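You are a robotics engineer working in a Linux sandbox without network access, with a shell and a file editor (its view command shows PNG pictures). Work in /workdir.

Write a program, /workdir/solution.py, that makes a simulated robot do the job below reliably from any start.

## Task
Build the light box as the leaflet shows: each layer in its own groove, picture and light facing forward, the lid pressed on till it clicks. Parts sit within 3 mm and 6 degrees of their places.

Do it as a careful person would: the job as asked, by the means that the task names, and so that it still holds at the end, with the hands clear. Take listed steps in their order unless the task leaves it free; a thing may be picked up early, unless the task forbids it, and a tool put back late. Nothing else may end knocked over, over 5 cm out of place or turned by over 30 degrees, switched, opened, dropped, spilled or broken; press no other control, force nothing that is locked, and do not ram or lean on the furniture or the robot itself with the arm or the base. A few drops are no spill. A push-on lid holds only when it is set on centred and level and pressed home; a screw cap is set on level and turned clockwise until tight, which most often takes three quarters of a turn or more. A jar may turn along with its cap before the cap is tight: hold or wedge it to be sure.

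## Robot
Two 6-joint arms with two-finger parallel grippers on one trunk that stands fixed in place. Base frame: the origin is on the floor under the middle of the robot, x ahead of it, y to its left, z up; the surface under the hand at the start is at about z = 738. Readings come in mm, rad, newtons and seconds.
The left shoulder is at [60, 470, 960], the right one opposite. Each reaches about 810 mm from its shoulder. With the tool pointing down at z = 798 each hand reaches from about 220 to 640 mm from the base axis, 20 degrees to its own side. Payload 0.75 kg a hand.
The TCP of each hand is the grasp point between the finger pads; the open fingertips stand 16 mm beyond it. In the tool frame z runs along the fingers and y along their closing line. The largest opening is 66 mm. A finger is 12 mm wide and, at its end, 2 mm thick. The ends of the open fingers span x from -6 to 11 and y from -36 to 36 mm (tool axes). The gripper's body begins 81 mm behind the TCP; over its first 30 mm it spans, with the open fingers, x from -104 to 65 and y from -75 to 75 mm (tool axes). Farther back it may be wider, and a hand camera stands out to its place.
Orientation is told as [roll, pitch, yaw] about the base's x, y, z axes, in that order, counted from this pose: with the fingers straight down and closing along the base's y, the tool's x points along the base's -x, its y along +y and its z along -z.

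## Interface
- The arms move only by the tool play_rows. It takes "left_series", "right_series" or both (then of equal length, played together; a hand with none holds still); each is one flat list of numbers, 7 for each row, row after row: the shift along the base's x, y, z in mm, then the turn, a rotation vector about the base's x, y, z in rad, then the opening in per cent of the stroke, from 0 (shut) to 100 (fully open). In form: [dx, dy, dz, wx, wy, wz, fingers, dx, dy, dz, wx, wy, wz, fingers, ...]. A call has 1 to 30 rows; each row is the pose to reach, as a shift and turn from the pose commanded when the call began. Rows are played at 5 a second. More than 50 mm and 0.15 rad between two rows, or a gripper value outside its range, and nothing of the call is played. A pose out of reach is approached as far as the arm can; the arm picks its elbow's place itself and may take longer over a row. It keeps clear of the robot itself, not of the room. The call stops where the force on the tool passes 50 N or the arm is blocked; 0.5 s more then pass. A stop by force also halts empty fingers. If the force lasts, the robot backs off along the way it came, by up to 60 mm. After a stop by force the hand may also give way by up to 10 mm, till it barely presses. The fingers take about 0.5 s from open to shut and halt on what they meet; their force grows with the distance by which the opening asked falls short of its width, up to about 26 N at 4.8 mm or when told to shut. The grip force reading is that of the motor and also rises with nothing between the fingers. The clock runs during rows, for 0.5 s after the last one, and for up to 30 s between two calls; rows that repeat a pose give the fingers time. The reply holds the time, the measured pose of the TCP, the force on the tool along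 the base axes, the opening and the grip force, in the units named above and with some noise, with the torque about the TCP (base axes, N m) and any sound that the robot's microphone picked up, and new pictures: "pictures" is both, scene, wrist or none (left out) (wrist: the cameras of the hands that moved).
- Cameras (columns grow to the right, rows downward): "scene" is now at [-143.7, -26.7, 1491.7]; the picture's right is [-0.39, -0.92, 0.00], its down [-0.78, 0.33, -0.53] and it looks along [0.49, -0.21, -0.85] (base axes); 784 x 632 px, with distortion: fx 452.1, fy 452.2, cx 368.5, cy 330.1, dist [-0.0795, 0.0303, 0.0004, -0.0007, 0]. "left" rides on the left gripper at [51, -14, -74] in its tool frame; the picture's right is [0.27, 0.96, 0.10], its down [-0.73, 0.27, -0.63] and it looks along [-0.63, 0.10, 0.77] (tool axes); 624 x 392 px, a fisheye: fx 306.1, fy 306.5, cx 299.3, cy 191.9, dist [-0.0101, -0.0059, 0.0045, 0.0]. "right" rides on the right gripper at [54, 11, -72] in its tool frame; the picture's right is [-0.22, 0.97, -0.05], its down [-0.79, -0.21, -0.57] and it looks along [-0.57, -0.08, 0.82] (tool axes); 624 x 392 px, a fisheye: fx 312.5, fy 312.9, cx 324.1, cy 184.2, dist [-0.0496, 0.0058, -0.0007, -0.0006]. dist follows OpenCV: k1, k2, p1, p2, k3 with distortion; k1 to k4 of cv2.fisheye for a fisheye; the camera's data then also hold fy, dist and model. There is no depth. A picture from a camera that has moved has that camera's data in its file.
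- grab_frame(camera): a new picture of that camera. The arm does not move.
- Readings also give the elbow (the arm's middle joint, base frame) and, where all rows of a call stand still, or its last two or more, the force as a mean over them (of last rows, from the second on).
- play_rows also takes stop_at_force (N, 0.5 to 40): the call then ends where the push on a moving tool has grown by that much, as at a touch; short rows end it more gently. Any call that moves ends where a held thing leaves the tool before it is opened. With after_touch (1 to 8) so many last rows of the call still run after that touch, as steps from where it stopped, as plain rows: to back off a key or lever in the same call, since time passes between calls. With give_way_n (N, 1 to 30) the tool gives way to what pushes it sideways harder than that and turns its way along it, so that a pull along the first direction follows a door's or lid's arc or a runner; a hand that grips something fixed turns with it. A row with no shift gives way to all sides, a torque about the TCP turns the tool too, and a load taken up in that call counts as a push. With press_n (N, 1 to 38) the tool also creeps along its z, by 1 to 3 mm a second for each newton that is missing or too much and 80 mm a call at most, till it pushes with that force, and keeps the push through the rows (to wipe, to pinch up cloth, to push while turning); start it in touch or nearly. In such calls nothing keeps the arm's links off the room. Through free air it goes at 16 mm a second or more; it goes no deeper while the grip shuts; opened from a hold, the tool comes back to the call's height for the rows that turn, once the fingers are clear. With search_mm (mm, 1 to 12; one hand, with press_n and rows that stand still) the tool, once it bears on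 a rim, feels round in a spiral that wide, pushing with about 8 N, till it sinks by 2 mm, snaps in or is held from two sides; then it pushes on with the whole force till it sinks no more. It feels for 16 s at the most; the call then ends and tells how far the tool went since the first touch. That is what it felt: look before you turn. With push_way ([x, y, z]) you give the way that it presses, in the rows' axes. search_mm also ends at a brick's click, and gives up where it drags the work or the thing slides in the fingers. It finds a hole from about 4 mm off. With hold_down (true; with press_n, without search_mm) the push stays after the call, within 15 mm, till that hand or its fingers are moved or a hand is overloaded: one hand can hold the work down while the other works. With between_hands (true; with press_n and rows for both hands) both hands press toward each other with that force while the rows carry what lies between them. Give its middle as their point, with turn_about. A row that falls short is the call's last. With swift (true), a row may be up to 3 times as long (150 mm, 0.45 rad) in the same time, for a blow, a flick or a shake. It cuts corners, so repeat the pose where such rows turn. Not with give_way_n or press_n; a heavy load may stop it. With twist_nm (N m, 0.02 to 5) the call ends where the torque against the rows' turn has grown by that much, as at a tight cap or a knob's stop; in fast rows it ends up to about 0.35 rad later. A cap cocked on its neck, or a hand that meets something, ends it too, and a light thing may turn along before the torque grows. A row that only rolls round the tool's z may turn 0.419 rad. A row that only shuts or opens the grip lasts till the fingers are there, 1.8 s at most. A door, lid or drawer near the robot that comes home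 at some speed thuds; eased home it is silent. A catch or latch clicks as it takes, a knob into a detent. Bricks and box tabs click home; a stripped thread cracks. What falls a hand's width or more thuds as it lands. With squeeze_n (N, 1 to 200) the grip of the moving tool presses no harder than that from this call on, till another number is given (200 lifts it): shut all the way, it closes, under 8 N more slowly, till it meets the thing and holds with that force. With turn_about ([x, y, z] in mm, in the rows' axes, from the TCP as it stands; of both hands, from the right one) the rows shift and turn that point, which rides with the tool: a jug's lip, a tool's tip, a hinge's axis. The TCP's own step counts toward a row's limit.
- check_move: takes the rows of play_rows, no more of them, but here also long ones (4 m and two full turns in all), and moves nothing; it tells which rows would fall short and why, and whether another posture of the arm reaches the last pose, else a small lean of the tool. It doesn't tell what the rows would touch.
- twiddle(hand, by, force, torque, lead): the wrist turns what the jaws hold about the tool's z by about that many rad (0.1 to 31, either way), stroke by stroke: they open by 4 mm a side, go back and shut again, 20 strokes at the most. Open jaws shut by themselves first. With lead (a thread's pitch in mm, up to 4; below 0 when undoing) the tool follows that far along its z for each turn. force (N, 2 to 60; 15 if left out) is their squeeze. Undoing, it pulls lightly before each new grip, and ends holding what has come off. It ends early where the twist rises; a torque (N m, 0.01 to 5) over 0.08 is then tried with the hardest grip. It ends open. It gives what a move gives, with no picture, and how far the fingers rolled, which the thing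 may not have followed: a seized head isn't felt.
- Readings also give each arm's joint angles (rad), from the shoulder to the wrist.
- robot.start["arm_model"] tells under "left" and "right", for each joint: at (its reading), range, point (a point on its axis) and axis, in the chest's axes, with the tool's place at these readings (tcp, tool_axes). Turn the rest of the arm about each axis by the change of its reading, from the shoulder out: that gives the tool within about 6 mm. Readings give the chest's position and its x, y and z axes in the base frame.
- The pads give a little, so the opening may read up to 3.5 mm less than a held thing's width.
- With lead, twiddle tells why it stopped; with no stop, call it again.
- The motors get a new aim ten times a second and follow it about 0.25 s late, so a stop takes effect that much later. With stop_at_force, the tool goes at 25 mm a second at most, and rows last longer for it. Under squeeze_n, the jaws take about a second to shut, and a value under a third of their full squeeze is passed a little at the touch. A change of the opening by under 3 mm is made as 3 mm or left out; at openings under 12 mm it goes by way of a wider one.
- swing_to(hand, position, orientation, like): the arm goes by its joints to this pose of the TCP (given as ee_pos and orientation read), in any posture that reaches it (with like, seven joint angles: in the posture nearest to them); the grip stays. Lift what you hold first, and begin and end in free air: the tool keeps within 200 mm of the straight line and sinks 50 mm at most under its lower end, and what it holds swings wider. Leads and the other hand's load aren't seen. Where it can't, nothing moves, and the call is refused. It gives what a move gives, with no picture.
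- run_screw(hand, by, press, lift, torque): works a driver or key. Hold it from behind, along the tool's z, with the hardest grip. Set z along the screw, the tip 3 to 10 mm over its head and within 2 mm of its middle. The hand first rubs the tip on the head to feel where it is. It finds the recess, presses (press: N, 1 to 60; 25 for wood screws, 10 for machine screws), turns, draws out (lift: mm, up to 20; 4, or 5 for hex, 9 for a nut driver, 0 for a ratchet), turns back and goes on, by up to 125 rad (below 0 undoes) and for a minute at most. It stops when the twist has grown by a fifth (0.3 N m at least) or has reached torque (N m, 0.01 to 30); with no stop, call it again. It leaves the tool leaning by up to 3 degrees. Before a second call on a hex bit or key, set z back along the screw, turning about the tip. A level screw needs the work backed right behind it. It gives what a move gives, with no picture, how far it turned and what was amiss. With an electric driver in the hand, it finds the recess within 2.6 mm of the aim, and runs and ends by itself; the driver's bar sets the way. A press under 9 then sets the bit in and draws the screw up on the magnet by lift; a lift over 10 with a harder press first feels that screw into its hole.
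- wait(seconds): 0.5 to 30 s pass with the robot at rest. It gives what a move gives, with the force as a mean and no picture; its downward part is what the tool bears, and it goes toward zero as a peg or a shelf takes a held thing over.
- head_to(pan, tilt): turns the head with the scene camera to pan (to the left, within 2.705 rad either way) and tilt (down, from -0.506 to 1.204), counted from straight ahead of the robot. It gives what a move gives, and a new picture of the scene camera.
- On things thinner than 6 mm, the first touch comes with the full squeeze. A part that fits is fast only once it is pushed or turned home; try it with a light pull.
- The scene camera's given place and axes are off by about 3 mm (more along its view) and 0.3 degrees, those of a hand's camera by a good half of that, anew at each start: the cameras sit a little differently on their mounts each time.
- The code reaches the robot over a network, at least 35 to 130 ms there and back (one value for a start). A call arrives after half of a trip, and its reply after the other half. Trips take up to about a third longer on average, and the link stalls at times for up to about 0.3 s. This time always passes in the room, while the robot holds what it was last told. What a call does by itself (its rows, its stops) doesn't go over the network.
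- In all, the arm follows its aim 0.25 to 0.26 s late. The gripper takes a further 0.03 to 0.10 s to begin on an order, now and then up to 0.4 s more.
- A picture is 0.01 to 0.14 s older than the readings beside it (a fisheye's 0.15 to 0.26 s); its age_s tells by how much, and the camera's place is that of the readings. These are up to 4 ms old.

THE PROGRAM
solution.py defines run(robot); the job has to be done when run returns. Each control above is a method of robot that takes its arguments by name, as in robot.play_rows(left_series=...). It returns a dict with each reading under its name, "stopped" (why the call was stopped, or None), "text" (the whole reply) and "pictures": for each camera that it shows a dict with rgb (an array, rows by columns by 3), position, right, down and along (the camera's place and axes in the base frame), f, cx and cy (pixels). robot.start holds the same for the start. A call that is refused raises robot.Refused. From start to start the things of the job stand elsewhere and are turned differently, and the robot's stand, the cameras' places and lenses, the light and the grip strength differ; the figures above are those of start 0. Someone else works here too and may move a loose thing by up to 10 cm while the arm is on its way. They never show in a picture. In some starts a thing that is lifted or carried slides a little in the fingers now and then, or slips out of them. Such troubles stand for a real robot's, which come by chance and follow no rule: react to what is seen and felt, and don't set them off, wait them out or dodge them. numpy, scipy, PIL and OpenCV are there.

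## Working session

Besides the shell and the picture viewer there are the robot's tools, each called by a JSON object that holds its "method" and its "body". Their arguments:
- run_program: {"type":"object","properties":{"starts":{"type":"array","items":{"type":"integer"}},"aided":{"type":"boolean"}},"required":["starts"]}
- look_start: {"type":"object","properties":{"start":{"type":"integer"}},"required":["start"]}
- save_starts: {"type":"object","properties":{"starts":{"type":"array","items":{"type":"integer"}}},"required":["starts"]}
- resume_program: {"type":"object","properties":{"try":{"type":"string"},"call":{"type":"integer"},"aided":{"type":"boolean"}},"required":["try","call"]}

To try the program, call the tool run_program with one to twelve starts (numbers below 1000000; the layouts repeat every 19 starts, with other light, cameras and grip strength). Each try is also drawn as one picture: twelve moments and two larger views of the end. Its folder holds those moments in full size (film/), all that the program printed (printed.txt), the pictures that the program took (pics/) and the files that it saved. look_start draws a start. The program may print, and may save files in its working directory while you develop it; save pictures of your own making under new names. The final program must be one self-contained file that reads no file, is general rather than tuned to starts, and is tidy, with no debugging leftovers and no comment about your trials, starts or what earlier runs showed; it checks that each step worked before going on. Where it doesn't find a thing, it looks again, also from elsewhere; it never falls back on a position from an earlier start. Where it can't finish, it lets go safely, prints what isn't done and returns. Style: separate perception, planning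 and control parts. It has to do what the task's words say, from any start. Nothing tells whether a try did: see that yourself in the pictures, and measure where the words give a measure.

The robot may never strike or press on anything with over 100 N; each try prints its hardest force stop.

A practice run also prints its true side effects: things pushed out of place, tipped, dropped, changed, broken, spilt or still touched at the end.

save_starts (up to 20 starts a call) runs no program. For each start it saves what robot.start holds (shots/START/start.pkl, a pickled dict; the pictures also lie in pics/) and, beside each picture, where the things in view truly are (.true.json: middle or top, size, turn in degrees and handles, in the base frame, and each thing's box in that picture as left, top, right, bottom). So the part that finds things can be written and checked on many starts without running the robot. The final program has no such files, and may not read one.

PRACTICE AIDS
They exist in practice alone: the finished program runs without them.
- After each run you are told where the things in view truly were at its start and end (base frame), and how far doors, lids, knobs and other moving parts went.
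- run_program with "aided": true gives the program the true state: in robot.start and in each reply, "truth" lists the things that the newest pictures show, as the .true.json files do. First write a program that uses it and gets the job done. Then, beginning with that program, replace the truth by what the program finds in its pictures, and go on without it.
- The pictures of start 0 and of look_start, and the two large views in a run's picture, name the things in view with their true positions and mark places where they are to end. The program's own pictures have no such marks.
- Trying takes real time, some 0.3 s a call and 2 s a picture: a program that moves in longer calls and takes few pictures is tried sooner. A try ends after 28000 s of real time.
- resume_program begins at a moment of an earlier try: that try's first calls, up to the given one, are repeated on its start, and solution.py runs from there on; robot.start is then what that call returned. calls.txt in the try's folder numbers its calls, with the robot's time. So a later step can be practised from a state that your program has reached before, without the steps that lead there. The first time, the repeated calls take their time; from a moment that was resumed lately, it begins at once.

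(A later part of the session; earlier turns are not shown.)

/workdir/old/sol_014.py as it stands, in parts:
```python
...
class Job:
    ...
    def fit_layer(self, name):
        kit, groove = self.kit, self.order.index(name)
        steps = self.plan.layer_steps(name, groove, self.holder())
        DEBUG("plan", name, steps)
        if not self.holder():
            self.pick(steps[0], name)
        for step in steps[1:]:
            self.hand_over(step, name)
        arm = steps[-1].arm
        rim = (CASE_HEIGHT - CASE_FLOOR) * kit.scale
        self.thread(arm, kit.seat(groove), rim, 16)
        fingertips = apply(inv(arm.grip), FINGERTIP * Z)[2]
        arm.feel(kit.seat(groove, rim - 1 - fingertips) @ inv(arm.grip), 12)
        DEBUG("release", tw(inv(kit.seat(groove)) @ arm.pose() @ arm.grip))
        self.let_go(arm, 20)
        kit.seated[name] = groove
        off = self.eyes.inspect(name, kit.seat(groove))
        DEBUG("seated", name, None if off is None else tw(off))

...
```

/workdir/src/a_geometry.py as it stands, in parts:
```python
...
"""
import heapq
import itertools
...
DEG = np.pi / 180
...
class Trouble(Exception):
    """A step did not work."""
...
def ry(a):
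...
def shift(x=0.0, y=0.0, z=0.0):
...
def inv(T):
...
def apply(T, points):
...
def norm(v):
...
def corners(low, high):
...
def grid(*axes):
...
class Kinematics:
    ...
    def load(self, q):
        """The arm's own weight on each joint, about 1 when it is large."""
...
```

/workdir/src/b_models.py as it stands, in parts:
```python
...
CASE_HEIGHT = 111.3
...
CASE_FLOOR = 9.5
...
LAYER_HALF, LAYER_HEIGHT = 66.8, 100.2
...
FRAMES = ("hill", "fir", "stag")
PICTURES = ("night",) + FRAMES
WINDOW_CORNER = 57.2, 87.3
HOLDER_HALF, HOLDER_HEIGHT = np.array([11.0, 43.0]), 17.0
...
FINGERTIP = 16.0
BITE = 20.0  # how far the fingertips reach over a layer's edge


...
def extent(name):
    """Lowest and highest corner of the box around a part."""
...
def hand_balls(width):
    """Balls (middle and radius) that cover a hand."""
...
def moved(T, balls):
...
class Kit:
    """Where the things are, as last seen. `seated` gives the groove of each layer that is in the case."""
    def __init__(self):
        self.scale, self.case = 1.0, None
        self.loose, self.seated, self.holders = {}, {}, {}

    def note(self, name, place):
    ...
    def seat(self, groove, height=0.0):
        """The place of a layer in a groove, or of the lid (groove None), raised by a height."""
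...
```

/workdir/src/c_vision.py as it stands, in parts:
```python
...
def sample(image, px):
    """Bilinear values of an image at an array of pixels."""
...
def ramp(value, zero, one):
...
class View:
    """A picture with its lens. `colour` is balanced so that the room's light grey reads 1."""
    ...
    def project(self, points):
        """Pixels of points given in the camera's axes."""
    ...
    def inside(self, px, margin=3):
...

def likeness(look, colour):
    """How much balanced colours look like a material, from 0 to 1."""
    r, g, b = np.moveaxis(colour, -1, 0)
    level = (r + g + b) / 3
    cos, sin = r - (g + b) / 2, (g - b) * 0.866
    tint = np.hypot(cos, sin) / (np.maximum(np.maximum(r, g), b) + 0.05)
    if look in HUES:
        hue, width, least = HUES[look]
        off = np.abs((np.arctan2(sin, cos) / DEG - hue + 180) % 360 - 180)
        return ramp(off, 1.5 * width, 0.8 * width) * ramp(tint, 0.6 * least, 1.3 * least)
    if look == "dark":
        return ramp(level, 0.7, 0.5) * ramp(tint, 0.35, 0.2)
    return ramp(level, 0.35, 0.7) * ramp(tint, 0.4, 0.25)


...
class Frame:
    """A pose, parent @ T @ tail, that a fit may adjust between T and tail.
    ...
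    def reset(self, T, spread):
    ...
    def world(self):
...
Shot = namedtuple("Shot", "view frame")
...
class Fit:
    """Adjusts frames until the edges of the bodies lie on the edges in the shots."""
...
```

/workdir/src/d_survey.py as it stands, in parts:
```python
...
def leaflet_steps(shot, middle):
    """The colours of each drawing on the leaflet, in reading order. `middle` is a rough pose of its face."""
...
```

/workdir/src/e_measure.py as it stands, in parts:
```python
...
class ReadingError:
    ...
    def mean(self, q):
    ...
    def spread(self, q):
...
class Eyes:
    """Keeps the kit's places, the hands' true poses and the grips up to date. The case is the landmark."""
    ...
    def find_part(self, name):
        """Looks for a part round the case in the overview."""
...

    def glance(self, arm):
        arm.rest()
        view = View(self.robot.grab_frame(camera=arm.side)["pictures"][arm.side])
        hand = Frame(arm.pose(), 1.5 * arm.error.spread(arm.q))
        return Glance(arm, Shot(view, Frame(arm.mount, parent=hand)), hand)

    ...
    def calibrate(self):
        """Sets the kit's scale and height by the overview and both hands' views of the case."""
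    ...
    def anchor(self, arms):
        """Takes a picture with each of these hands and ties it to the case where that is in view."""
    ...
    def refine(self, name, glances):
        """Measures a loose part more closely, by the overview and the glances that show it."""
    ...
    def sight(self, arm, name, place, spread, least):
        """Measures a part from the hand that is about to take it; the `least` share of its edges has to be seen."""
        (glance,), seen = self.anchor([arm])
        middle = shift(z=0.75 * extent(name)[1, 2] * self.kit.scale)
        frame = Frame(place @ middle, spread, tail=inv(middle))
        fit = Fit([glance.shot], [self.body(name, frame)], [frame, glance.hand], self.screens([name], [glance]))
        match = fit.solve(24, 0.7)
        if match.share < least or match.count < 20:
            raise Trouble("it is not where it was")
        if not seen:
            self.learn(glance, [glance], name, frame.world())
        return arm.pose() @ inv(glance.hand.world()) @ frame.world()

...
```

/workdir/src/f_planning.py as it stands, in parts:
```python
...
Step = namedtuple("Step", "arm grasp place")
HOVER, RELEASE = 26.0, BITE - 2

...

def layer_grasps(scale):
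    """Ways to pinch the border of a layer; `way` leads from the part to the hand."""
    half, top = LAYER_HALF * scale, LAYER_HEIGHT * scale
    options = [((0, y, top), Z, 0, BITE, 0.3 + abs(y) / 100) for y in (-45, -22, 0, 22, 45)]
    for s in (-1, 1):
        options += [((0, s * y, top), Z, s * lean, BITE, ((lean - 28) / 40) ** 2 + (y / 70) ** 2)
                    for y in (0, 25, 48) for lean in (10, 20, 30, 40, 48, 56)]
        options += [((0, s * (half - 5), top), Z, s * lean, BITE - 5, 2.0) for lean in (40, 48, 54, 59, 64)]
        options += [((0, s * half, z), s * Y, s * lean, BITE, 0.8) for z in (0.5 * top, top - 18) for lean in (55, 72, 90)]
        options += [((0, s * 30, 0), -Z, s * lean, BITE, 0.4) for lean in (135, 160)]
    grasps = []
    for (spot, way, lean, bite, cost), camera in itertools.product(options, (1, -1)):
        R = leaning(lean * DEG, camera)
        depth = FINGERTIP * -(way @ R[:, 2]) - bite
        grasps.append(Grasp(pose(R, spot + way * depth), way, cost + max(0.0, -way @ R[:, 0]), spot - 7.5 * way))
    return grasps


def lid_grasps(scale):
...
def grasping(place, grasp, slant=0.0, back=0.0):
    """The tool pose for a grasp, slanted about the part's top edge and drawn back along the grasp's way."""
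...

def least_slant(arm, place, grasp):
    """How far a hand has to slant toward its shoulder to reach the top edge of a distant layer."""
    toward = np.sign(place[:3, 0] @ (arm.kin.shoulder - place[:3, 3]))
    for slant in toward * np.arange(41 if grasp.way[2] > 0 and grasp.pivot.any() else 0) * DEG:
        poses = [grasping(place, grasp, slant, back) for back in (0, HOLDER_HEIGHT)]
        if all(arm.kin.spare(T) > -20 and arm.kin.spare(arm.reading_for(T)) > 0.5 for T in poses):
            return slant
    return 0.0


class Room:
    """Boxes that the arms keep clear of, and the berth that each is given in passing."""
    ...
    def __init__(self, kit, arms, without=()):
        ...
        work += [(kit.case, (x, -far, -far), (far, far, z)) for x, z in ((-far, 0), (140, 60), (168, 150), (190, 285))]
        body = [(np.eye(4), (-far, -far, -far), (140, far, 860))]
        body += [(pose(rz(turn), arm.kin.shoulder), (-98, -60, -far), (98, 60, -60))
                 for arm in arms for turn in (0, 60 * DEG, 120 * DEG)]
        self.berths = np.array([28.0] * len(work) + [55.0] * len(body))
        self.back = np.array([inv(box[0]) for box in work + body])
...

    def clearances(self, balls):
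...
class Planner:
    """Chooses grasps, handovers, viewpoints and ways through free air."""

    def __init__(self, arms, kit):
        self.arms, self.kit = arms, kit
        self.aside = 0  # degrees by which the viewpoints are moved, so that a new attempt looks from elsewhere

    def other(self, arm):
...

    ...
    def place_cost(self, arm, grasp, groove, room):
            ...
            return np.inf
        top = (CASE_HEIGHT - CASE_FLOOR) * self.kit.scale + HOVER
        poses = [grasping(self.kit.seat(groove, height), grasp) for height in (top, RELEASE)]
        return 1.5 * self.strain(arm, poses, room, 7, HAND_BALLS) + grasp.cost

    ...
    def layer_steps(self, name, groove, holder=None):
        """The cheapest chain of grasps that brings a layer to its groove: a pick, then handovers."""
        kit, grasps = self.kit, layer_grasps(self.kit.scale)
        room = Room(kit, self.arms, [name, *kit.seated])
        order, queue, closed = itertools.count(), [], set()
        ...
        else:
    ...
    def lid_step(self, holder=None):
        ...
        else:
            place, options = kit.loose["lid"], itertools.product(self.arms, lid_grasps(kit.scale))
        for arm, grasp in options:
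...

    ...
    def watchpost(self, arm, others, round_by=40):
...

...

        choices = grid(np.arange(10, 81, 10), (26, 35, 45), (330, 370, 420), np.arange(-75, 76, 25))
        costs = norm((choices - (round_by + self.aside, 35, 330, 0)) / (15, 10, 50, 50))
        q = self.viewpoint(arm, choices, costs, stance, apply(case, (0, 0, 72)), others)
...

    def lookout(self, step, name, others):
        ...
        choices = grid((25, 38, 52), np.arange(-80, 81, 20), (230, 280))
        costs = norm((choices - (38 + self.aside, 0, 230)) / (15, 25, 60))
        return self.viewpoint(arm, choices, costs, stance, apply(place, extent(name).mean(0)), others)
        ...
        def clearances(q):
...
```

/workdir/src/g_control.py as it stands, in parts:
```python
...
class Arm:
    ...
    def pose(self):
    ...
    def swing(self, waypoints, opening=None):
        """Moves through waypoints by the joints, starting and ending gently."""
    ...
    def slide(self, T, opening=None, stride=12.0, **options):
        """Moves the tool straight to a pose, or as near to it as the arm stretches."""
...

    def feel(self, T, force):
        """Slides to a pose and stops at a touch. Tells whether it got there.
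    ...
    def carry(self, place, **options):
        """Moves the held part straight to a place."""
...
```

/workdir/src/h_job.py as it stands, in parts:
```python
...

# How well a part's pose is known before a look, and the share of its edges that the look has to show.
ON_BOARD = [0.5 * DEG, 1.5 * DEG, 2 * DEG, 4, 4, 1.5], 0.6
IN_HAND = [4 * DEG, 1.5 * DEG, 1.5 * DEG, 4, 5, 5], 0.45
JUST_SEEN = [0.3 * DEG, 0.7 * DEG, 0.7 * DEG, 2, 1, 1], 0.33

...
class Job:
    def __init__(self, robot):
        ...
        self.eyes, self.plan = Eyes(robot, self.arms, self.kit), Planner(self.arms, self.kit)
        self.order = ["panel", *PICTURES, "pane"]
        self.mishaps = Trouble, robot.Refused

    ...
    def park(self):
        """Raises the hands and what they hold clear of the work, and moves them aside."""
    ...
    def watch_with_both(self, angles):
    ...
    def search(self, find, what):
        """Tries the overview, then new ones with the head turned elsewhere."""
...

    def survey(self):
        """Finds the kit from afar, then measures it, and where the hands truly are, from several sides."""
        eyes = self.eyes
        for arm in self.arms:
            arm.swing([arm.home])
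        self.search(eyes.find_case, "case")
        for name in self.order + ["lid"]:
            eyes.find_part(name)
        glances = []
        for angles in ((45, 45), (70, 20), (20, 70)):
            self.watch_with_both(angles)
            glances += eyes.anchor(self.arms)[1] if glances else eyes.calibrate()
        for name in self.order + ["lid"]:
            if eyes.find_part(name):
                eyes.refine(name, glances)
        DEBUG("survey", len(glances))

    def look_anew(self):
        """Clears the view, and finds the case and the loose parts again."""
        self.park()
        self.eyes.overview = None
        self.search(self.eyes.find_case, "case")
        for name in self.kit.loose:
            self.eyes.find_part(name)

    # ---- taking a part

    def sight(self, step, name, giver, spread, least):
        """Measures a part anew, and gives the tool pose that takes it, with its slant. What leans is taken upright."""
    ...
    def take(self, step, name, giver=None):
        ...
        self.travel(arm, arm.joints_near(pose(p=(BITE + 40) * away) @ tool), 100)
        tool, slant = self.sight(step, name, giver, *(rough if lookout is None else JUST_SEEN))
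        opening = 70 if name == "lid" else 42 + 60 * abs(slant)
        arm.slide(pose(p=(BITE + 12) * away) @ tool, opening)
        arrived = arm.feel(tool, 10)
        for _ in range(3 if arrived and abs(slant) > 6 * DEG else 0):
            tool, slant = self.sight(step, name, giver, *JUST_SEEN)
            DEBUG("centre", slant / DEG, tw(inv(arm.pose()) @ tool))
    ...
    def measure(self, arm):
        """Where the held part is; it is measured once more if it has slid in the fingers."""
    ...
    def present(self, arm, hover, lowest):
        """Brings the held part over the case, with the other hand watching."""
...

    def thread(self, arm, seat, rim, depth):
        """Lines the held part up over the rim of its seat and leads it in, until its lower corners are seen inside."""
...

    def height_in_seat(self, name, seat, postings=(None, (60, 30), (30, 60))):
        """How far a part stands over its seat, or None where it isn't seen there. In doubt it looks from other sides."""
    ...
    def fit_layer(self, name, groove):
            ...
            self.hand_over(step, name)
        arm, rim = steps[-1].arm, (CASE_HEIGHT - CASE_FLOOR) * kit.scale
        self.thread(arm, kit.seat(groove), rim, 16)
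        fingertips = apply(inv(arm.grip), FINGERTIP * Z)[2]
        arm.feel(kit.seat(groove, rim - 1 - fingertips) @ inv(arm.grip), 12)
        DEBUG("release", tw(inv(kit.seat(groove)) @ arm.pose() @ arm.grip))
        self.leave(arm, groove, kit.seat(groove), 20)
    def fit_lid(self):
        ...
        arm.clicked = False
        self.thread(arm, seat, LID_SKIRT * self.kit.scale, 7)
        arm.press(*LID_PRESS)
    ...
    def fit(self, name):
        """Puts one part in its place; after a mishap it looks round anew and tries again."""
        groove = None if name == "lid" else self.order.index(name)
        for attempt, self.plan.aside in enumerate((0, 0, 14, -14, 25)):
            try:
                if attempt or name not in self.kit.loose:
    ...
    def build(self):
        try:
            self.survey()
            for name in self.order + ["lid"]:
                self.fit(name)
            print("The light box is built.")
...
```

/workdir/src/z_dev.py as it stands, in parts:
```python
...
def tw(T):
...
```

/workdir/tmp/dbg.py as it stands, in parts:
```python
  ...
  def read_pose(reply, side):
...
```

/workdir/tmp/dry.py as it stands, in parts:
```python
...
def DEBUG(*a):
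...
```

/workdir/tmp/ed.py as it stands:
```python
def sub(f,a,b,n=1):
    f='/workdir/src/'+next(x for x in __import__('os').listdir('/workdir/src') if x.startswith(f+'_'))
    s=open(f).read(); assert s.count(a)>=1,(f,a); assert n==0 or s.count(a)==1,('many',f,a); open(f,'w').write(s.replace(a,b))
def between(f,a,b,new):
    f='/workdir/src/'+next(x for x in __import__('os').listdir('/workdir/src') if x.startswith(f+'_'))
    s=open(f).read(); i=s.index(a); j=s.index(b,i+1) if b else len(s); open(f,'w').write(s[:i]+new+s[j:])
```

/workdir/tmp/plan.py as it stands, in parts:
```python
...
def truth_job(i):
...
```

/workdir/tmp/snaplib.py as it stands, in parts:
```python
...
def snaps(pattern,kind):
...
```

View /workdir/tmp/a.png

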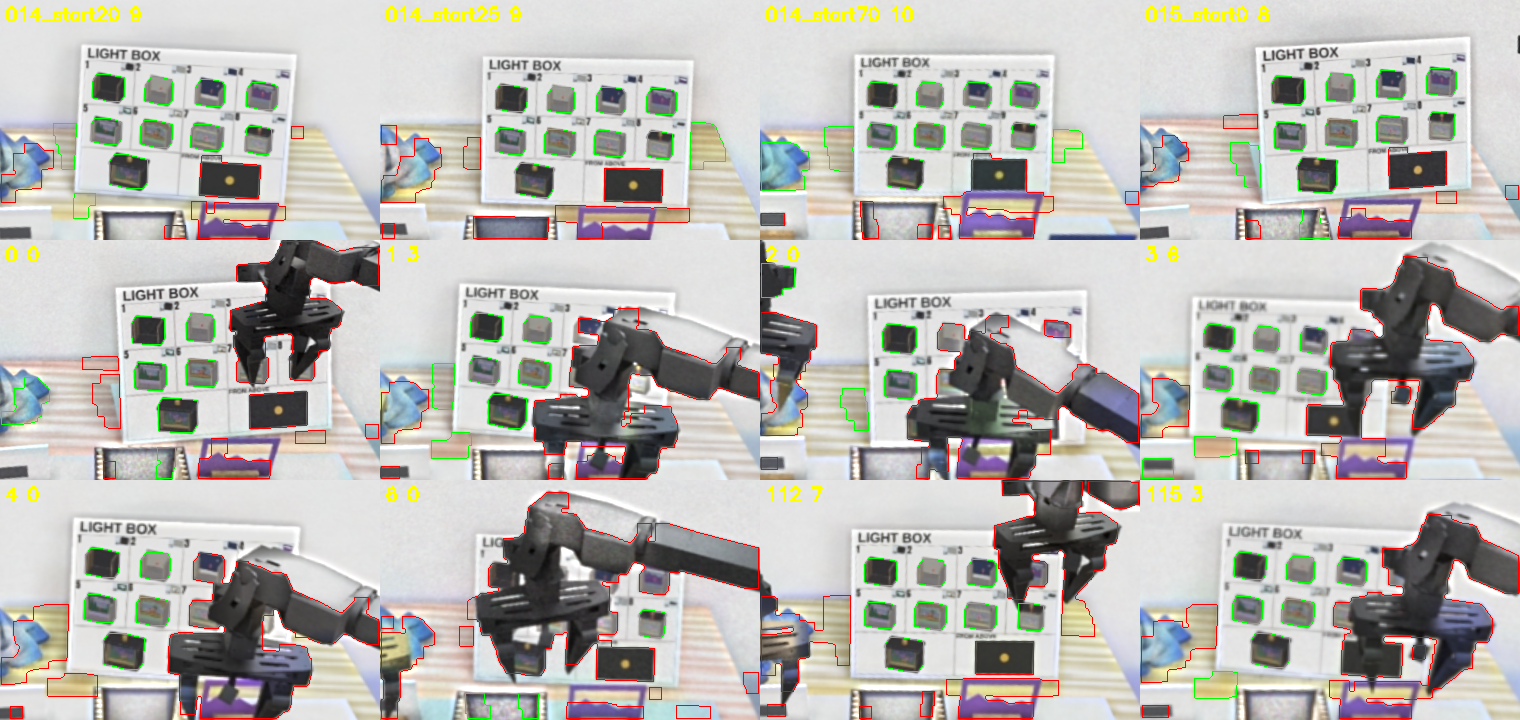

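```bash
cd /workdir && export OMP_NUM_THREADS=1; python3 - <<'E'
exec(open('tmp/ed.py').read())
between('d','def leaflet_steps',None,'''def leaflet_steps(shot, middle):
    """The colours in each drawing on the leaflet, in reading order. `middle` is a rough pose of its face."""
    cells = grid([0], np.arange(380, -380, -2), np.arange(240, -240, -2)).reshape(380, 240, 3)
    px = shot.view.project(apply(inv(shot.frame.world()) @ middle, cells))
    colour = sample(shot.view.colour, px) * shot.view.inside(px)[..., None]
    colour /= cv2.blur(cv2.morphologyEx(colour, cv2.MORPH_CLOSE, np.ones((45, 45), np.uint8)), (15, 15)) + 1e-3
    ink = ndimage.binary_closing(colour.mean(2) < 0.82, np.ones((3, 3)))
    labels, count = ndimage.label(ndimage.binary_opening(ink, np.ones((13, 13))))
    blots = [(cells[labels == k + 1][:, 1:], colour[labels == k + 1]) for k in range(count)]
    rows = []
    for points, colours in sorted(blots, key=lambda blot: -blot[0][:, 0].mean()):
        if colours.mean() < 0.74 and all(40 < size < 90 for size in np.ptp(points, axis=0)):
            height = points[:, 1].mean()
            if all(abs(row[-1][0] - height) > 35 for row in rows):
                rows.append([])
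            min(rows, key=lambda row: abs(row[-1][0] - height) if row else 0).append((height, colours))
    return [colours for row in sorted(rows, key=lambda row: -row[0][0]) if len(row) > 2 for _, colours in row]


''')
E
cat > tmp/leaf2.py <<'E'
exec(open('/workdir/tmp/dbg.py').read())
np.set_printoptions(precision=0)
P=[p for p in pickle.load(open('tmp/leafpics.pkl','rb')) if '_' in p[0]];A=[];bad=[];SS=[]
for n,p,C in P:
    v=View(p);S=leaflet_steps(Shot(v,Frame(v.told)),C@pose(ry(35*DEG),(270,-120,135)))
    if len(S)!=8: bad.append((n,len(S)));continue
    SS.append(S)
print(len(P),bad,np.array([[c.mean() for c in S] for S in SS]).max(0)*100)
for lo,hi in((.45,.3),(.6,.3),(1,.9)):
    A=np.array([[[100*(likeness(k,c)*ramp(c.min(1),lo,hi)).mean() for c in S[2:6]] for k in PICTURES] for S in SS])
    print(np.hstack([A.min(0),np.median(A,0),A.max(0),100*(A/A.max(2,keepdims=True)).max(0)]))
E
python3 tmp/leaf2.py
```

```text
24 [('014_start25', 10), ('014_start26', 9), ('014_start31', 11)] [36. 62. 51. 55. 54. 56. 61. 54.]
[[ 14.   0.   0.   0.  23.   0.   0.   0.  26.   0.   0.   0. 100.   0.   0.   0.]
 [  0.  12.   0.   0.   3.  14.   0.   0.   5.  18.   0.   0.  44. 100.   0.   0.]
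 [  0.   0.   0.   0.   0.   0.   4.   0.   0.   0.   7.   0.   0.   0. 100.   0.]
 [  0.   0.   0.   0.   0.   0.   0.   1.   0.   0.   0.   5.   0.   0.   0. 100.]]
[[ 14.   0.   0.   0.  23.   0.   0.   0.  26.   1.   0.   0. 100.   3.   1.   0.]
 [  0.  14.   0.   0.   3.  17.   0.   0.   5.  20.   0.   0.  34. 100.   2.   0.]
 [  0.   0.   0.   0.   0.   0.   4.   0.   0.   0.   7.   0.   0.   0. 100.   2.]
 [  0.   0.   0.   0.   0.   0.   0.   1.   0.   0.   0.   6.   0.   0.   0. 100.]]
[[ 14.   0.   0.   0.  23.   1.   0.   0.  27.   2.   1.   0. 100.   8.   3.   0.]
 [  0.  16.   0.   0.   3.  20.   1.   0.   6.  24.   2.   0.  28. 100.  11.   0.]
 [  0.   0.   0.   0.   0.   0.   4.   0.   0.   0.   8.   1.   0.   0. 100.  11.]
 [  0.   0.   0.   0.   0.   0.   0.   1.   0.   0.   0.   8.   0.   0.   0. 100.]]
```

```bash
cd /workdir && export OMP_NUM_THREADS=1; python3 - <<'E'
exec(open('tmp/ed.py').read())
sub('d','colours.mean() < 0.74','colours.mean() < 0.69')
sub('c','''def likeness(look, colour):
    """How much balanced colours look like a material, from 0 to 1."""
    r, g, b = np.moveaxis(colour, -1, 0)
    level = (r + g + b) / 3
    cos, sin = r - (g + b) / 2, (g - b) * 0.866
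    tint = np.hypot(cos, sin) / (np.maximum(np.maximum(r, g), b) + 0.05)
''','''def likeness(look, colour, boost=1.0):
    """How much balanced colours look like a material, from 0 to 1. `boost` makes up for a weak tint."""
    r, g, b = np.moveaxis(colour, -1, 0)
    level = (r + g + b) / 3
    cos, sin = r - (g + b) / 2, (g - b) * 0.866
    tint = boost * np.hypot(cos, sin) / (np.maximum(np.maximum(r, g), b) + 0.05)
''')
E
sed -i 's/for lo,hi in.*/for b in (1,1.5,2,3):/; s/likeness(k,c)\*ramp(c.min(1),lo,hi)/likeness(k,c,b)*ramp(c.mean(1),.7,.4)/' tmp/leaf2.py; python3 tmp/leaf2.py
sed -i "s/    for m in G\['drawings'\].*//" tmp/leaf3.py; python3 tmp/leaf3.py 014_start25 014_start26 014_start31
```

```text
24 [('014_start25', 9)] [36. 62. 51. 55. 54. 56. 61. 54.]
[[ 14.   0.   0.   0.  23.   1.   0.   0.  28.   2.   0.   0. 100.   6.   2.   0.]
 [  0.  15.   0.   0.   3.  18.   0.   0.   6.  22.   1.   0.  32. 100.   4.   0.]
 [  0.   0.   0.   0.   0.   0.   4.   0.   0.   0.   8.   0.   0.   0. 100.   4.]
 [  0.   0.   0.   0.   0.   0.   0.   1.   0.   0.   0.   6.   0.   0.   0. 100.]]
[[ 20.   0.   0.   0.  29.   3.   1.   0.  32.   5.   3.   1. 100.  16.   8.   2.]
 [  0.  19.   1.   0.   3.  24.   1.   0.   9.  27.   3.   0.  37. 100.  12.   0.]
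 [  0.   0.   2.   0.   0.   0.   8.   1.   0.   0.  15.   2.   0.   0. 100.  15.]
 [  0.   0.   0.   2.   0.   0.   0.   7.   0.   0.   0.  13.   1.   0.   0. 100.]]
[[ 22.   1.   1.   0.  31.   5.   4.   1.  35.   7.   5.   1. 100.  22.  15.   4.]
 [  0.  23.   1.   0.   3.  27.   3.   0.  11.  29.   4.   0.  40. 100.  16.   1.]
 [  0.   0.   4.   0.   0.   0.  12.   2.   0.   0.  19.   4.   0.   0. 100.  29.]
 [  0.   0.   0.   5.   0.   0.   0.  12.   1.   0.   0.  17.   4.   3.   2. 100.]]
[[ 23.   2.   3.   1.  34.   7.   6.   2.  38.   9.   8.   2. 100.  27.  26.   6.]
 [  0.  25.   3.   0.   4.  28.   4.   0.  14.  32.   6.   0.  46. 100.  21.   1.]
 [  0.   0.   6.   1.   0.   0.  17.   4.   0.   0.  23.   6.   0.   0. 100.  39.]
 [  0.   0.   0.  11.   0.   0.   0.  17.   3.   2.   1.  20.  13.  10.   7. 100.]]
```

View /workdir/tmp/a.png

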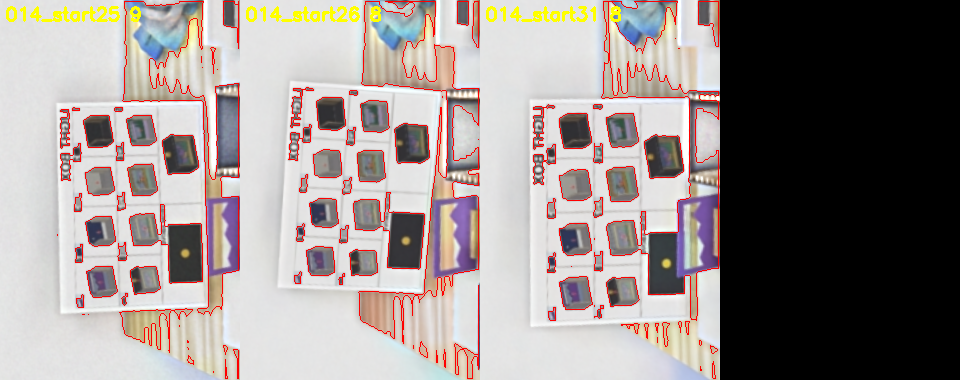

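```bash
cd /workdir && export OMP_NUM_THREADS=1; python3 - <<'E'
exec(open('tmp/ed.py').read())
between('d','    rows = []\n',None,'''    rows = []
    for points, colours in sorted(blots, key=lambda blot: -blot[0][:, 0].mean()):
        if colours.mean() < 0.69 and all(40 < size < 90 for size in np.ptp(points, axis=0)):
            drawing = Drawing(points.mean(0), colours)
            row = next((row for row in rows if np.all(np.abs(row[-1].spot - drawing.spot) < (135, 35))), None)
            if row:
                row.append(drawing)
            else:
                rows.append([drawing])
    return [drawing for row in sorted(rows, key=lambda row: -row[0].spot[1]) if len(row) > 3 for drawing in row]


''')
sub('d','''def leaflet_steps(shot, middle):
    """The colours in each drawing on the leaflet, in reading order.''','''Drawing = namedtuple("Drawing", "spot colours")


def leaflet_steps(shot, middle):
    """The drawings of the steps on the leaflet, in reading order.''')
sub('e','''    def glance(self, arm):''','''    def read_leaflet(self):
        """Reads the order of the layers. The leaflet's steps show the case, the panel, the pictures, the pane and the lid;
        the part that a step adds is drawn in full colour."""
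        kit = self.kit
        steps = leaflet_steps(self.overview, kit.case @ pose(ry(35 * DEG), (270, -120, 135)))[2:-2]
        if len(steps) != len(PICTURES):
            return False
        amounts = np.array([[np.mean(likeness(name, step.colours, 2) * ramp(step.colours.mean(1), 0.7, 0.4))
                             for name in PICTURES] for step in steps])
        shown = amounts > 0.7 * amounts.max(0)
        if np.all(shown.sum(0) == 1) and np.all(shown.sum(1) == 1):
            kit.order = ["panel", *(PICTURES[k] for k in shown.argmax(1)), "pane", "lid"]
            return True
        return False

    def glance(self, arm):''')
sub('b','''        self.scale, self.case = 1.0, None
''','''        self.scale, self.case = 1.0, None
        self.order = ["panel", *PICTURES, "pane", "lid"]
''')
sub('b','PICTURES = ("night",) + FRAMES\n','PICTURES = ("night",) + FRAMES  # from the one that hides most of what is behind it to the one that hides least\n')
sub('h','''        self.order = ["panel", *PICTURES, "pane"]\n''','')
sub('h','self.order + ["lid"]','self.kit.order',0)
sub('h','self.order.index','self.kit.order.index')

# bite per part
sub('b','''BITE = 20.0  # how far the fingertips reach over a layer's edge\n''','''BITE, FRAME_BITE = 20.0, 15.5  # how far the fingertips reach over a layer's edge, and over a frame's narrow bar\n''')
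sub('f','''def layer_grasps(scale):
    """Ways to pinch the border of a layer; `way` leads from the part to the hand."""
    half, top = LAYER_HALF * scale, LAYER_HEIGHT * scale
    options = [((0, y, top), Z, 0, BITE, 0.3 + abs(y) / 100) for y in (-45, -22, 0, 22, 45)]
    for s in (-1, 1):
        options += [((0, s * y, top), Z, s * lean, BITE, ((lean - 28) / 40) ** 2 + (y / 70) ** 2)
                    for y in (0, 25, 48) for lean in (10, 20, 30, 40, 48, 56)]
        options += [((0, s * (half - 5), top), Z, s * lean, BITE - 5, 2.0) for lean in (40, 48, 54, 59, 64)]
        options += [((0, s * half, z), s * Y, s * lean, BITE, 0.8) for z in (0.5 * top, top - 18) for lean in (55, 72, 90)]
        options += [((0, s * 30, 0), -Z, s * lean, BITE, 0.4) for lean in (135, 160)]
''','''def layer_grasps(name, scale):
    """Ways to pinch the border of a layer; `way` leads from the part to the hand."""
    half, top, bite = LAYER_HALF * scale, LAYER_HEIGHT * scale, FRAME_BITE if name in FRAMES else BITE
    options = [((0, y, top), Z, 0, bite, 0.3 + abs(y) / 100) for y in (-45, -22, 0, 22, 45)]
    for s in (-1, 1):
        options += [((0, s * y, top), Z, s * lean, bite, ((lean - 28) / 40) ** 2 + (y / 70) ** 2)
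                    for y in (0, 25, 48) for lean in (10, 20, 30, 40, 48, 56)]
        options += [((0, s * (half - 5), top), Z, s * lean, 15, 2.0) for lean in (40, 48, 54, 59, 64)]
        options += [((0, s * half, z), s * Y, s * lean, bite - 2.5, 0.8)
                    for z in (0.5 * top, top - 18) for lean in (55, 72, 90)]
        options += [((0, s * 30, 0), -Z, s * lean, bite, 0.4) for lean in (135, 160)]
''')
sub('f','layer_grasps(self.kit.scale)\n','self.varied(layer_grasps(name, self.kit.scale))\n')
sub('f','itertools.product(self.arms, lid_grasps(kit.scale))','itertools.product(self.arms, self.varied(lid_grasps(kit.scale)))')
sub('f','HOVER, RELEASE = 26.0, BITE - 2','HOVER = 26.0  # how high over the rim a part is first shown to the cameras')
sub('f','''def least_slant(''','''def release_height(grasp, scale):
    """How high over its seat a layer is when the fingertips, with the tool at this pose on it, reach the rim."""
    return (CASE_HEIGHT - CASE_FLOOR) * scale - 1 - apply(grasp, FINGERTIP * Z)[2]


def least_slant(''')
sub('f','''        top = (CASE_HEIGHT - CASE_FLOOR) * self.kit.scale + HOVER
        poses = [grasping(self.kit.seat(groove, height), grasp) for height in (top, RELEASE)]''','''        heights = (CASE_HEIGHT - CASE_FLOOR) * self.kit.scale + HOVER, release_height(grasp.pose, self.kit.scale)
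        poses = [grasping(self.kit.seat(groove, height), grasp) for height in heights]''')
sub('f','''    """Chooses grasps, handovers, viewpoints and ways through free air."""

    def __init__(self, arms, kit):
        self.arms, self.kit = arms, kit
        self.aside = 0  # degrees by which the viewpoints are moved, so that a new attempt looks from elsewhere
''','''    """Chooses grasps, handovers, viewpoints and ways through free air. A new attempt gets other grasps and views."""

    ASIDE = 0, 0, 14, -14, 25, -25  # degrees by which the viewpoints are moved in each attempt

    def __init__(self, arms, kit):
        self.arms, self.kit, self.attempt = arms, kit, 0

    def varied(self, grasps):
        extras = np.random.default_rng(self.attempt).uniform(0, 0.4 * self.attempt, len(grasps))
        return [grasp._replace(cost=grasp.cost + extra) for grasp, extra in zip(grasps, extras)]
''')
sub('f','round_by + self.aside','round_by + self.ASIDE[self.attempt]')
sub('f','38 + self.aside','38 + self.ASIDE[self.attempt]')
sub('h','''        for attempt, self.plan.aside in enumerate((0, 0, 14, -14, 25)):
            try:''','''        for attempt in range(len(self.plan.ASIDE)):
            self.plan.attempt = attempt
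            try:''')

# approach without force stop
sub('h','arrived = arm.feel(tool, 10)','arrived = arm.reach(tool)')
sub('g','''    def feel(self, T, force):''','''    def reach(self, T):
        """Slides slowly to a pose, and corrects a small miss. Tells whether it got there."""
        for _ in range(3):
            self.slide(T, stride=4.5)
            left = norm(self.pose()[:3, 3] - T[:3, 3])
            if not 3.5 < left < 11:
                break
        return left < 7

    def feel(self, T, force):''')

# threading by shallow steps
between('h','    def thread(','    def height_in_seat','''    def thread(self, arm, seat, rim):
        """Lines the held part up over the rim of its seat and leads it in, until its lower corners are seen inside."""
        low, high = extent(arm.held) * self.kit.scale
        feet, mouth = corners(low, high * (1, 1, 0)), seat @ shift(z=rim)

        def look():
            """How far the lower corners are off along x and y and out of level, and the height of the highest."""
            off = apply(inv(mouth) @ self.measure(arm), feet) - feet
            DEBUG("miss", np.r_[np.abs(off[:, :2]).max(0), np.ptp(off[:, 2]), off[:, 2].max()], tw(inv(mouth) @ arm.pose() @ arm.grip))
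            return np.r_[np.abs(off[:, :2]).max(0), np.ptp(off[:, 2])], off[:, 2].max()

        self.present(arm, mouth @ shift(z=HOVER), seat)
        for attempt in range(12):
            arm.carry(mouth @ shift(z=6), stride=6)
            miss, height = look()
            for depth, slack in ((6, 0.06 * attempt), (10, 0.8)):
                if np.any(miss > np.array([1.8, 2.8, 3.5]) + slack):
                    break
                arm.carry(mouth @ shift(z=-depth), stride=3.5, free=False)
                miss, height = look()
                if height < -3 and np.all(miss < 3.5):
                    return
            if height < 3:
                arm.slide(shift(z=12 - height + miss[2]) @ arm.pose(), stride=6, free=False)
                self.measure(arm)
            else:
                arm.carry(mouth @ shift(z=14), stride=6)
        raise Trouble("it does not go into its seat")

''')
sub('h','''        arm, rim = steps[-1].arm, (CASE_HEIGHT - CASE_FLOOR) * kit.scale
        self.thread(arm, kit.seat(groove), rim, 16)
        fingertips = apply(inv(arm.grip), FINGERTIP * Z)[2]
        arm.feel(kit.seat(groove, rim - 1 - fingertips) @ inv(arm.grip), 12)
''','''        arm = steps[-1].arm
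        self.thread(arm, kit.seat(groove), (CASE_HEIGHT - CASE_FLOOR) * kit.scale)
        arm.feel(kit.seat(groove, release_height(inv(arm.grip), kit.scale)) @ inv(arm.grip), 14)
''')
sub('h','LID_SKIRT * self.kit.scale, 7)','LID_SKIRT * self.kit.scale)')
E
cat tmp/dry.py tmp/plan.py; grep -h -B3 -A6 "pressed 8" runs/015_start{0,27,89}/notes.txt | cut -c1-110
```

```text
"""dry.py [seeds]: kinematic dry run of the whole job on all layouts, eyes stubbed"""
exec(open('/workdir/tmp/plan.py').read().split("if __name__")[0])
import traceback
N=[]
def DEBUG(*a):
    if a[0] in('TROUBLE','no way','stopped'): N.append(' '.join(map(str,a))+'@'+'<'.join(f.name for f in traceback.extract_stack()[-3:-6:-1]))
def dry(i,seed):
    rs=np.random.default_rng(seed*100+i)
    t=truth_job(i);j=Job(R0(i));k=j.kit;dz=shift(z=rs.uniform(740,758)-t.kit.case[2,3]);rows=[0];low=[1e9,None]
    for a in j.arms:
        E=untwist(rs.normal(size=6)*([.03]*3+[4]*3));a.error.mean=lambda q,E=E:E
        def play(path,opening=None,free=True,a=a,**o):
            a.opening=a.opening if opening is None else opening;a.width=max(a.opening*.66,a.width if a.held else 0)
            rows[0]+=len(path)+5;a.q=np.array(path[-1]);a.read=a.kin.forward(a.q);return True
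        def fingers(opening,a=a,**o):
            a.opening=opening;n=sys._getframe(1).f_locals.get('name');a.width=opening*.66 or (21 if n=='lid' else THICKNESS.get(n,0))
        def command(aims,a=a,**o): a.text='snap';a.clicked=True
        a.play=play;a.fingers=fingers;a.rest=lambda:None;a.command=command
    e=j.eyes
    def fc(): k.case=dz@t.kit.case;k.scale=t.kit.scale;return True
    def fp(n): k.note(n,dz@t.kit.loose[n]);return True
    def la(s): e.overview=1
    e.find_case=fc;e.find_part=fp;e.look_around=la;e.calibrate=lambda:[1];e.anchor=lambda a:([1],[1]);e.refine=lambda *a:None;e.read_leaflet=lambda *a:None
    e.sight=lambda arm,n,p,s,l:p@untwist(rs.normal(size=6)*np.array(s)*.4)
    e.gauge=lambda h,w:h.pose()@h.grip;e.inspect=lambda n,s:0.
    N.clear()
    import io,contextlib
    b=io.StringIO()
    with contextlib.redirect_stdout(b): j.build()
    return b.getvalue().strip(),rows[0]//5
if __name__=='__main__':
  for seed in map(int,sys.argv[1].split(',')):
    S=[]
    for i in map(int,sys.argv[2:]) if len(sys.argv)>2 else range(19):
        o,s=dry(i,seed);S.append(s)
        if N or 'built' not in o: print(seed,i,o,N[:5])
    print(seed,S)
exec(open('tmp/dbg.py').read())
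class R0:
    class Refused(Exception): pass
    def __init__(s,i): s.start=pickle.load(open(f'shots/{i}/start.pkl','rb'))
def desc(st):
    g=st.grasp.pose;lean=np.arctan2(-g[1,2],-g[2,2])/DEG
    return f"{st.arm.side[0].upper()}(y{g[1,3]:.0f} z{g[2,3]:.0f} l{lean:.0f}{'^' if st.grasp.way@g[:3,0]>=0 else 'v'}{' s%.0f'%(sl/DEG) if (sl := least_slant(st.arm, st.place, st.grasp)) else ''})"
def truth_job(i):
    j=Job(R0(i));T=shot_truth(i);k=j.kit;k.scale=T['hill layer']['size'][0]/134
    k.case=tpose(T[TN['case']]) if TN['case'] in T else tpose(T['hill layer'])@shift(-77*k.scale,181*k.scale)
    for n in j.order+['lid']: k.note(n,tpose(T[TN[n]]))
    return j
if __name__=='__main__':
  for i in map(int,sys.argv[1:]):
    j=truth_job(i);k=j.kit;out=[];t0=time.time()
    for g,n in enumerate(j.order):
        try: out.append(n[:2]+':'+''.join(desc(s) for s in j.plan.layer_steps(n,g)))
        except Trouble: out.append(n+' FAIL')
        del k.loose[n];k.seated[n]=g
    try: s,seat=j.plan.lid_step();out.append(f'lid {s.arm.side[0]} {tilt(s.grasp.pose@pose(rx(np.pi)))/DEG:.0f}')
    except Trouble: out.append('lid FAIL')
    print(i,*out,round(time.time()-t0))
#295 miss 15 [-0.2  0.  -0.3 -0.  -1.4 -2.3]
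#296 play_rows stopped in row 3 (right hand): the force on the tool changed by as much as was asked; the comma
#299 miss 2 [-0.7 -0.1 -0.5  0.2  0.1  2.6]
#300 pressed 8 [ 1.2 -0.8  3.4] [ 408.5 -249.2  884.3] 21.4
#301 pressed 15 [-0.8 -0.3  7.9] [ 408.8 -249.8  882.6] 21.4
#302 play_rows heard: snap
#302 pressed 22 [-2.8 -4.8 12.4] [ 408.6 -250.3  880.5] 21.4
#309 seated lid [ 1.0 ]
--
#395 drawn 0.7 [-0.5  0.1 25.4] [ 8.4 14.6 -8.6] 21.1
#408 miss 15 [ 0.2  0.2  0.   0.6 -0.1  0.6]
#414 miss 2 [-0.1 -0.5 -0.   1.5 -0.9  0.2]
#415 pressed 8 [ 3.2  3.  10.2] [526.5 -12.5 889.6] 21.1
#416 pressed 15 [ 8.1  7.7 16.5] [526.5 -12.3 889.3] 21.1
#417 play_rows heard: snap
#417 pressed 22 [ 1.1 -2.  18.6] [526.2 -12.4 888.2] 21.1
#424 seated lid [ 0.8 ]
--
#489 drawn 0.7 [ 0.1  1.2 31.2] [-1.7  2.4 -9. ] 22.1
#501 miss 15 [ 0.3  0.4  0.3 -0.   1.5 -3.2]
#505 miss 2 [ 0.4 -0.5  0.2  1.1  1.2  1.7]
#506 pressed 8 [11.1 -7.4 12.9] [577.4  23.4 893.3] 22.1
#507 pressed 15 [-11.6  10.6  14.7] [577.3  23.7 893.2] 22.1
#508 play_rows heard: snap
#508 pressed 22 [ 6.5 -5.  21.6] [576.9  23.8 892.3] 22.1
#515 seated lid [ 0.8 ]
```

```bash
cd /workdir && export OMP_NUM_THREADS=1; sed -i "s/j.order+\['lid'\]/k.order/; s/enumerate(j.order)/enumerate(k.order[:-1])/" tmp/plan.py; sed -i "s/e.read_leaflet=lambda \*a:None/e.read_leaflet=lambda *a:True/" tmp/dry.py; cat > tmp/t15.py <<'E'
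exec(open('/workdir/tmp/plan.py').read().split("if __name__")[0])
j=truth_job(0);L=pickle.load(open('runs/015_start0/log.pkl','rb'));T=read_pose(L[234][2],'right')
room=Room(j.kit,j.arms,['pane']);B=moved(T,hand_balls(30))
for b,l in zip(B,hand_balls(30)):
    c=room.clearances(b[None])[-7:]
    if c.min()<40: print(l,b,c)
print(j.kit.case[:3,3],j.kit.loose['pane'][:3,3])
for i in range(19):
    t=truth_job(i);print(i,min((round(T[0,3]),round(T[1,3]),n) for n,T in t.kit.loose.items()),end='; ')
E
python3 tmp/t15.py
```

```text
[   0.  -50. -103.   28.] [ 177.23 -434.06  934.     28.  ] [ 54.83 817.07 770.23 771.1   11.1   13.42  40.45]
[   0.  -17. -103.   28.] [ 209.31 -441.79  933.59   28.  ] [ 73.09 826.09 783.03 784.11  33.3   36.65  61.83]
[ -48.    0. -118.   22.] [ 214.18 -493.61  923.14   22.  ] [ 75.42 883.74 840.5  841.55  38.71  66.4   43.83]
[ -80.    0. -108.   28.] [ 208.49 -515.99  898.84   28.  ] [ 50.73 899.46 855.27 856.27  22.39  63.55  20.23]
[  0. -24. -24.  17.] [ 210.68 -402.59  864.66   17.  ] [ 53.84 797.39 755.06 756.22  36.09  34.16  87.06]
[  0. -32. -55.  26.] [ 199.7  -415.46  891.84   26.  ] [ 41.66 800.6  756.7  757.76  15.6   12.64  62.12]
[ 408. -254.  747.] [ 237. -397.  747.]
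0 (237, -397, 'pane'); 1 (375, 102, 'fir'); 2 (317, 219, 'fir'); 3 (382, -348, 'pane'); 4 (352, 166, 'fir'); 5 (294, -335, 'pane'); 6 (269, -254, 'pane'); 7 (278, -345, 'pane'); 8 (392, 144, 'fir'); 9 (348, -110, 'lid'); 10 (307, -335, 'pane'); 11 (296, -203, 'lid'); 12 (274, -401, 'pane'); 13 (416, 181, 'fir'); 14 (349, 167, 'fir'); 15 (294, -283, 'pane'); 16 (417, -269, 'pane'); 17 (237, -357, 'pane'); 18 (359, 88, 'fir'); 
```

```bash
cd /workdir && export OMP_NUM_THREADS=1; python3 - <<'E'
exec(open('tmp/ed.py').read())
sub('f','(140, far, 860)','(150, far, 865)')
sub('f','(-98, -60, -far), (98, 60, -60)','(-112, -66, -far), (112, 66, -52)')
sub('f','[55.0] * len(body)','[43.0] * len(body)')
between('h','    def survey(','    def look_anew','''    def survey(self):
        """Finds the kit from afar, then measures it, and where the hands truly are, from several sides."""
        eyes, kit = self.eyes, self.kit
        for arm in self.arms:
            arm.swing([arm.home])
        self.search(eyes.find_case, "case")
        for name in kit.order:
            eyes.find_part(name)
        glances = []
        for angles in ((45, 45), (70, 20), (20, 70)):
            with contextlib.suppress(Trouble):
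                self.watch_with_both(angles)
                glances += eyes.anchor(self.arms)[1] if glances else eyes.calibrate()
        for name in kit.order:
            if eyes.find_part(name):
                eyes.refine(name, glances)
        DEBUG("survey", len(glances))

    def read_leaflet(self):
        try:
            if not self.eyes.read_leaflet():
                self.park()
                self.search(self.eyes.read_leaflet, "order on the leaflet")
        except Trouble as trouble:
            print("The pictures are stacked by how much they hide: %s." % trouble)
        DEBUG("order", self.kit.order)

''')
sub('h','''            self.survey()
''','''            self.survey()
            self.read_leaflet()
''')
sub('a','import heapq','import contextlib\nimport heapq')
E
python3 tmp/plan.py 0 17 12 7; cat > tmp/leaf4.py <<'E'
exec(open('/workdir/tmp/dbg.py').read())
import collections
R=collections.Counter()
for n,p,C in pickle.load(open('tmp/leafpics.pkl','rb')):
    k=Kit();k.case=C;e=Eyes(None,[],k);v=View(p);e.overview=Shot(v,Frame(v.told));R['_' in n,e.read_leaflet(),' '.join(k.order)]+=1
print(R)
E
python3 tmp/leaf4.py; cat tmp/ts.py
```

```text
0 pa:R(y0 z94 l30^) ni:R(y0 z94 l-30^) hi:R(y0 z99 l-30^) fi:R(y0 z100 l-20^) st:R(y0 z99 l-30^) pa:R(y0 z94 l30^) lid r 15 1
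17 pa:R(y0 z96 l30^) ni:R(y0 z96 l-30^) hi:R(y0 z101 l-30^) fi:R(y0 z101 l-30^) st:R(y0 z99 l-40^) pa:R(y0 z96 l30^) lid r 15 1
12 pa:R(y0 z95 l30^) ni:R(y0 z95 l-30^) hi:R(y0 z99 l-30^) fi:R(y0 z99 l-30^) st:R(y0 z98 l-40^) pa:R(y0 z95 l-30^) lid r 15 1
7 pa:R(y48 z94 l40^)L(y-30 z9 l-135^)R(y0 z96 l-30^) ni:R(y0 z96 l-30^) hi:R(y0 z100 l-30^) fi:R(y0 z100 l-30^) st:R(y-25 z97 l-48^) pa:R(y0 z96 l-30^) lid r 15 2
Counter({(False, False, 'panel night hill fir stag pane lid'): 35, (True, True, 'panel night hill fir stag pane lid'): 24, (False, True, 'panel night hill fir stag pane lid'): 3})
"""sight robustness: shares when right, and outcome when the prior is displaced"""
exec(open('/workdir/tmp/snaplib.py').read())
_s=Fit.solve
def solve(s,*a,**k): global M;M=_s(s,*a,**k);return M
Fit.solve=solve
R={};rs=np.random.default_rng(0);bad=[]
for rn,st,make,T in snaps(sys.argv[1],'sight'):
    j,(arm,name,place,spread)=make();hand=j.plan.other(arm).held;first=(rn,name,arm.side,hand)!=globals().get('PREV');PREV=rn,name,arm.side,hand
    kind='near' if not first else 'hand' if hand else 'far';SP=spread={'hand':[4*DEG,1.5*DEG,1.5*DEG,4,5,5],'far':[.5*DEG,1.5*DEG,2*DEG,4,4,1.5],'near':[.3*DEG,.7*DEG,.7*DEG,2,1,1]}[kind]
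    try: P=j.eyes.sight(arm,name,place,spread)
    except Trouble: print('FAIL',rn,st['end'],name,kind,M);continue
    row=[M.share*100,M.count]
    if kind=='far':
        j,(arm,name,place,spread)=make();a=rs.choice([0,.5,1.57,-1.57,3.14,2.4]);d=rs.uniform(12,70)
        try:
            Q=j.eyes.sight(arm,name,place@shift(d*np.cos(a),d*np.sin(a)),SP);e=norm((Q-P)[:3,3])
            if e>5: bad.append(f'{name}:{a},{d:.0f}->e{e:.0f}/{M.share*100:.0f}')
        except Trouble: pass
    R.setdefault((kind,name),[]).append(row)
for n,v in sorted(R.items()): v=np.array(v).round().astype(int);print(*n,len(v),np.sort(v[:,0])[:3],np.median(v,0),v[:,1].min())
print(*bad)
```

```bash
cd /workdir && export OMP_NUM_THREADS=1; python3 - <<'E'
exec(open('tmp/ed.py').read())
between('h',"# How well a part's pose",'HOME =','''# Before a look: how well the part's pose is known, how far the hand's is doubted, and the share of edges to be seen.
Prior = namedtuple("Prior", "spread doubt share")
ON_BOARD = Prior([0.5 * DEG, 1.5 * DEG, 2 * DEG, 4, 4, 1.5], 1.5, 0.6)
IN_HAND = Prior([4 * DEG, 1.5 * DEG, 1.5 * DEG, 4, 5, 5], 1.5, 0.45)
JUST_SEEN = Prior([0.3 * DEG, 0.9 * DEG, 0.9 * DEG, 2.5, 0.6, 0.6], 0.6, 0.33)

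''')
sub('h','def sight(self, step, name, giver, spread, least)','def sight(self, step, name, giver, prior)')
sub('h',', spread, least)',', prior)',0)
sub('h','*rough)','rough)');sub('h','*(rough if lookout is None else JUST_SEEN)','rough if lookout is None else JUST_SEEN');sub('h','*JUST_SEEN','JUST_SEEN')
between('e','    def sight(','        middle = shift','''    def sight(self, arm, name, place, prior):
        """Measures a part from the hand that is about to take it."""
        (glance,), seen = self.anchor([arm])
        glance.hand.reset(glance.hand.world(), prior.doubt * arm.error.spread(arm.q))
''')
sub('e','place @ middle, spread,','place @ middle, prior.spread,');sub('e','match.share < least','match.share < prior.share')
E
cat > tmp/ts2.py <<'E'
exec(open('/workdir/tmp/snaplib.py').read())
_s=Fit.solve
def solve(s,*a,**k): global M;M=_s(s,*a,**k);return M
Fit.solve=solve
D=[]
for rn,st,make,T in snaps(sys.argv[1],'sight'):
    if st['args'][4]>0.4: continue
    row=[]
    for pr in (Prior([0.3 * DEG, 0.7 * DEG, 0.7 * DEG, 2, 1, 1],1.5,0),JUST_SEEN._replace(share=0)):
        j,args=make();arm=args[0];before=inv(arm.pose())@args[2]
        r=j.eyes.sight(*args[:3],pr);top=np.array([0,0,85.]);row+=[*(apply(inv(before)@inv(arm.pose())@r,top)-top),M.share*100]
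    D.append(row);row=np.array(row)
    if norm(row[:3]-row[4:7])>3 or row[7]<45: print(rn,st['end'],args[1],row)
D=np.array(D);print(len(D),D.std(0),D.mean(0))
E
python3 tmp/ts2.py '015_*'
```

```text
015_21 130 hill [ 0.7  6.7 -3.6 89.2  1.2 -0.3 -0.2 72.1]
015_22 225 stag [-4.9  0.9 -8.1 65.3 -3.7 -0.4 -1.6 58.7]
015_27 70 panel [-0.7 -0.2  0.2 91.7 -1.  -4.4 -4.2 84.5]
015_41 232 stag [-0.9  1.7 -7.2 72.  -0.1  0.1 -0.9 62.3]
015_60 75 panel [-1.   2.1  4.3 85.7 -1.1  0.4  1.6 87.9]
015_60 260 stag [-3.5  2.2 -7.2 69.4 -2.2  0.1  1.2 67.7]
015_89 34 panel [ 2.5 -3.4 -9.  85.5  1.5 -0.3 -2.9 85.7]
121 [ 1.4  1.5  2.  10.1  1.4  1.3  1.2 10.3] [ 0.1  0.3 -0.3 82.8  0.2  0.2 -0.1 82.4]
```

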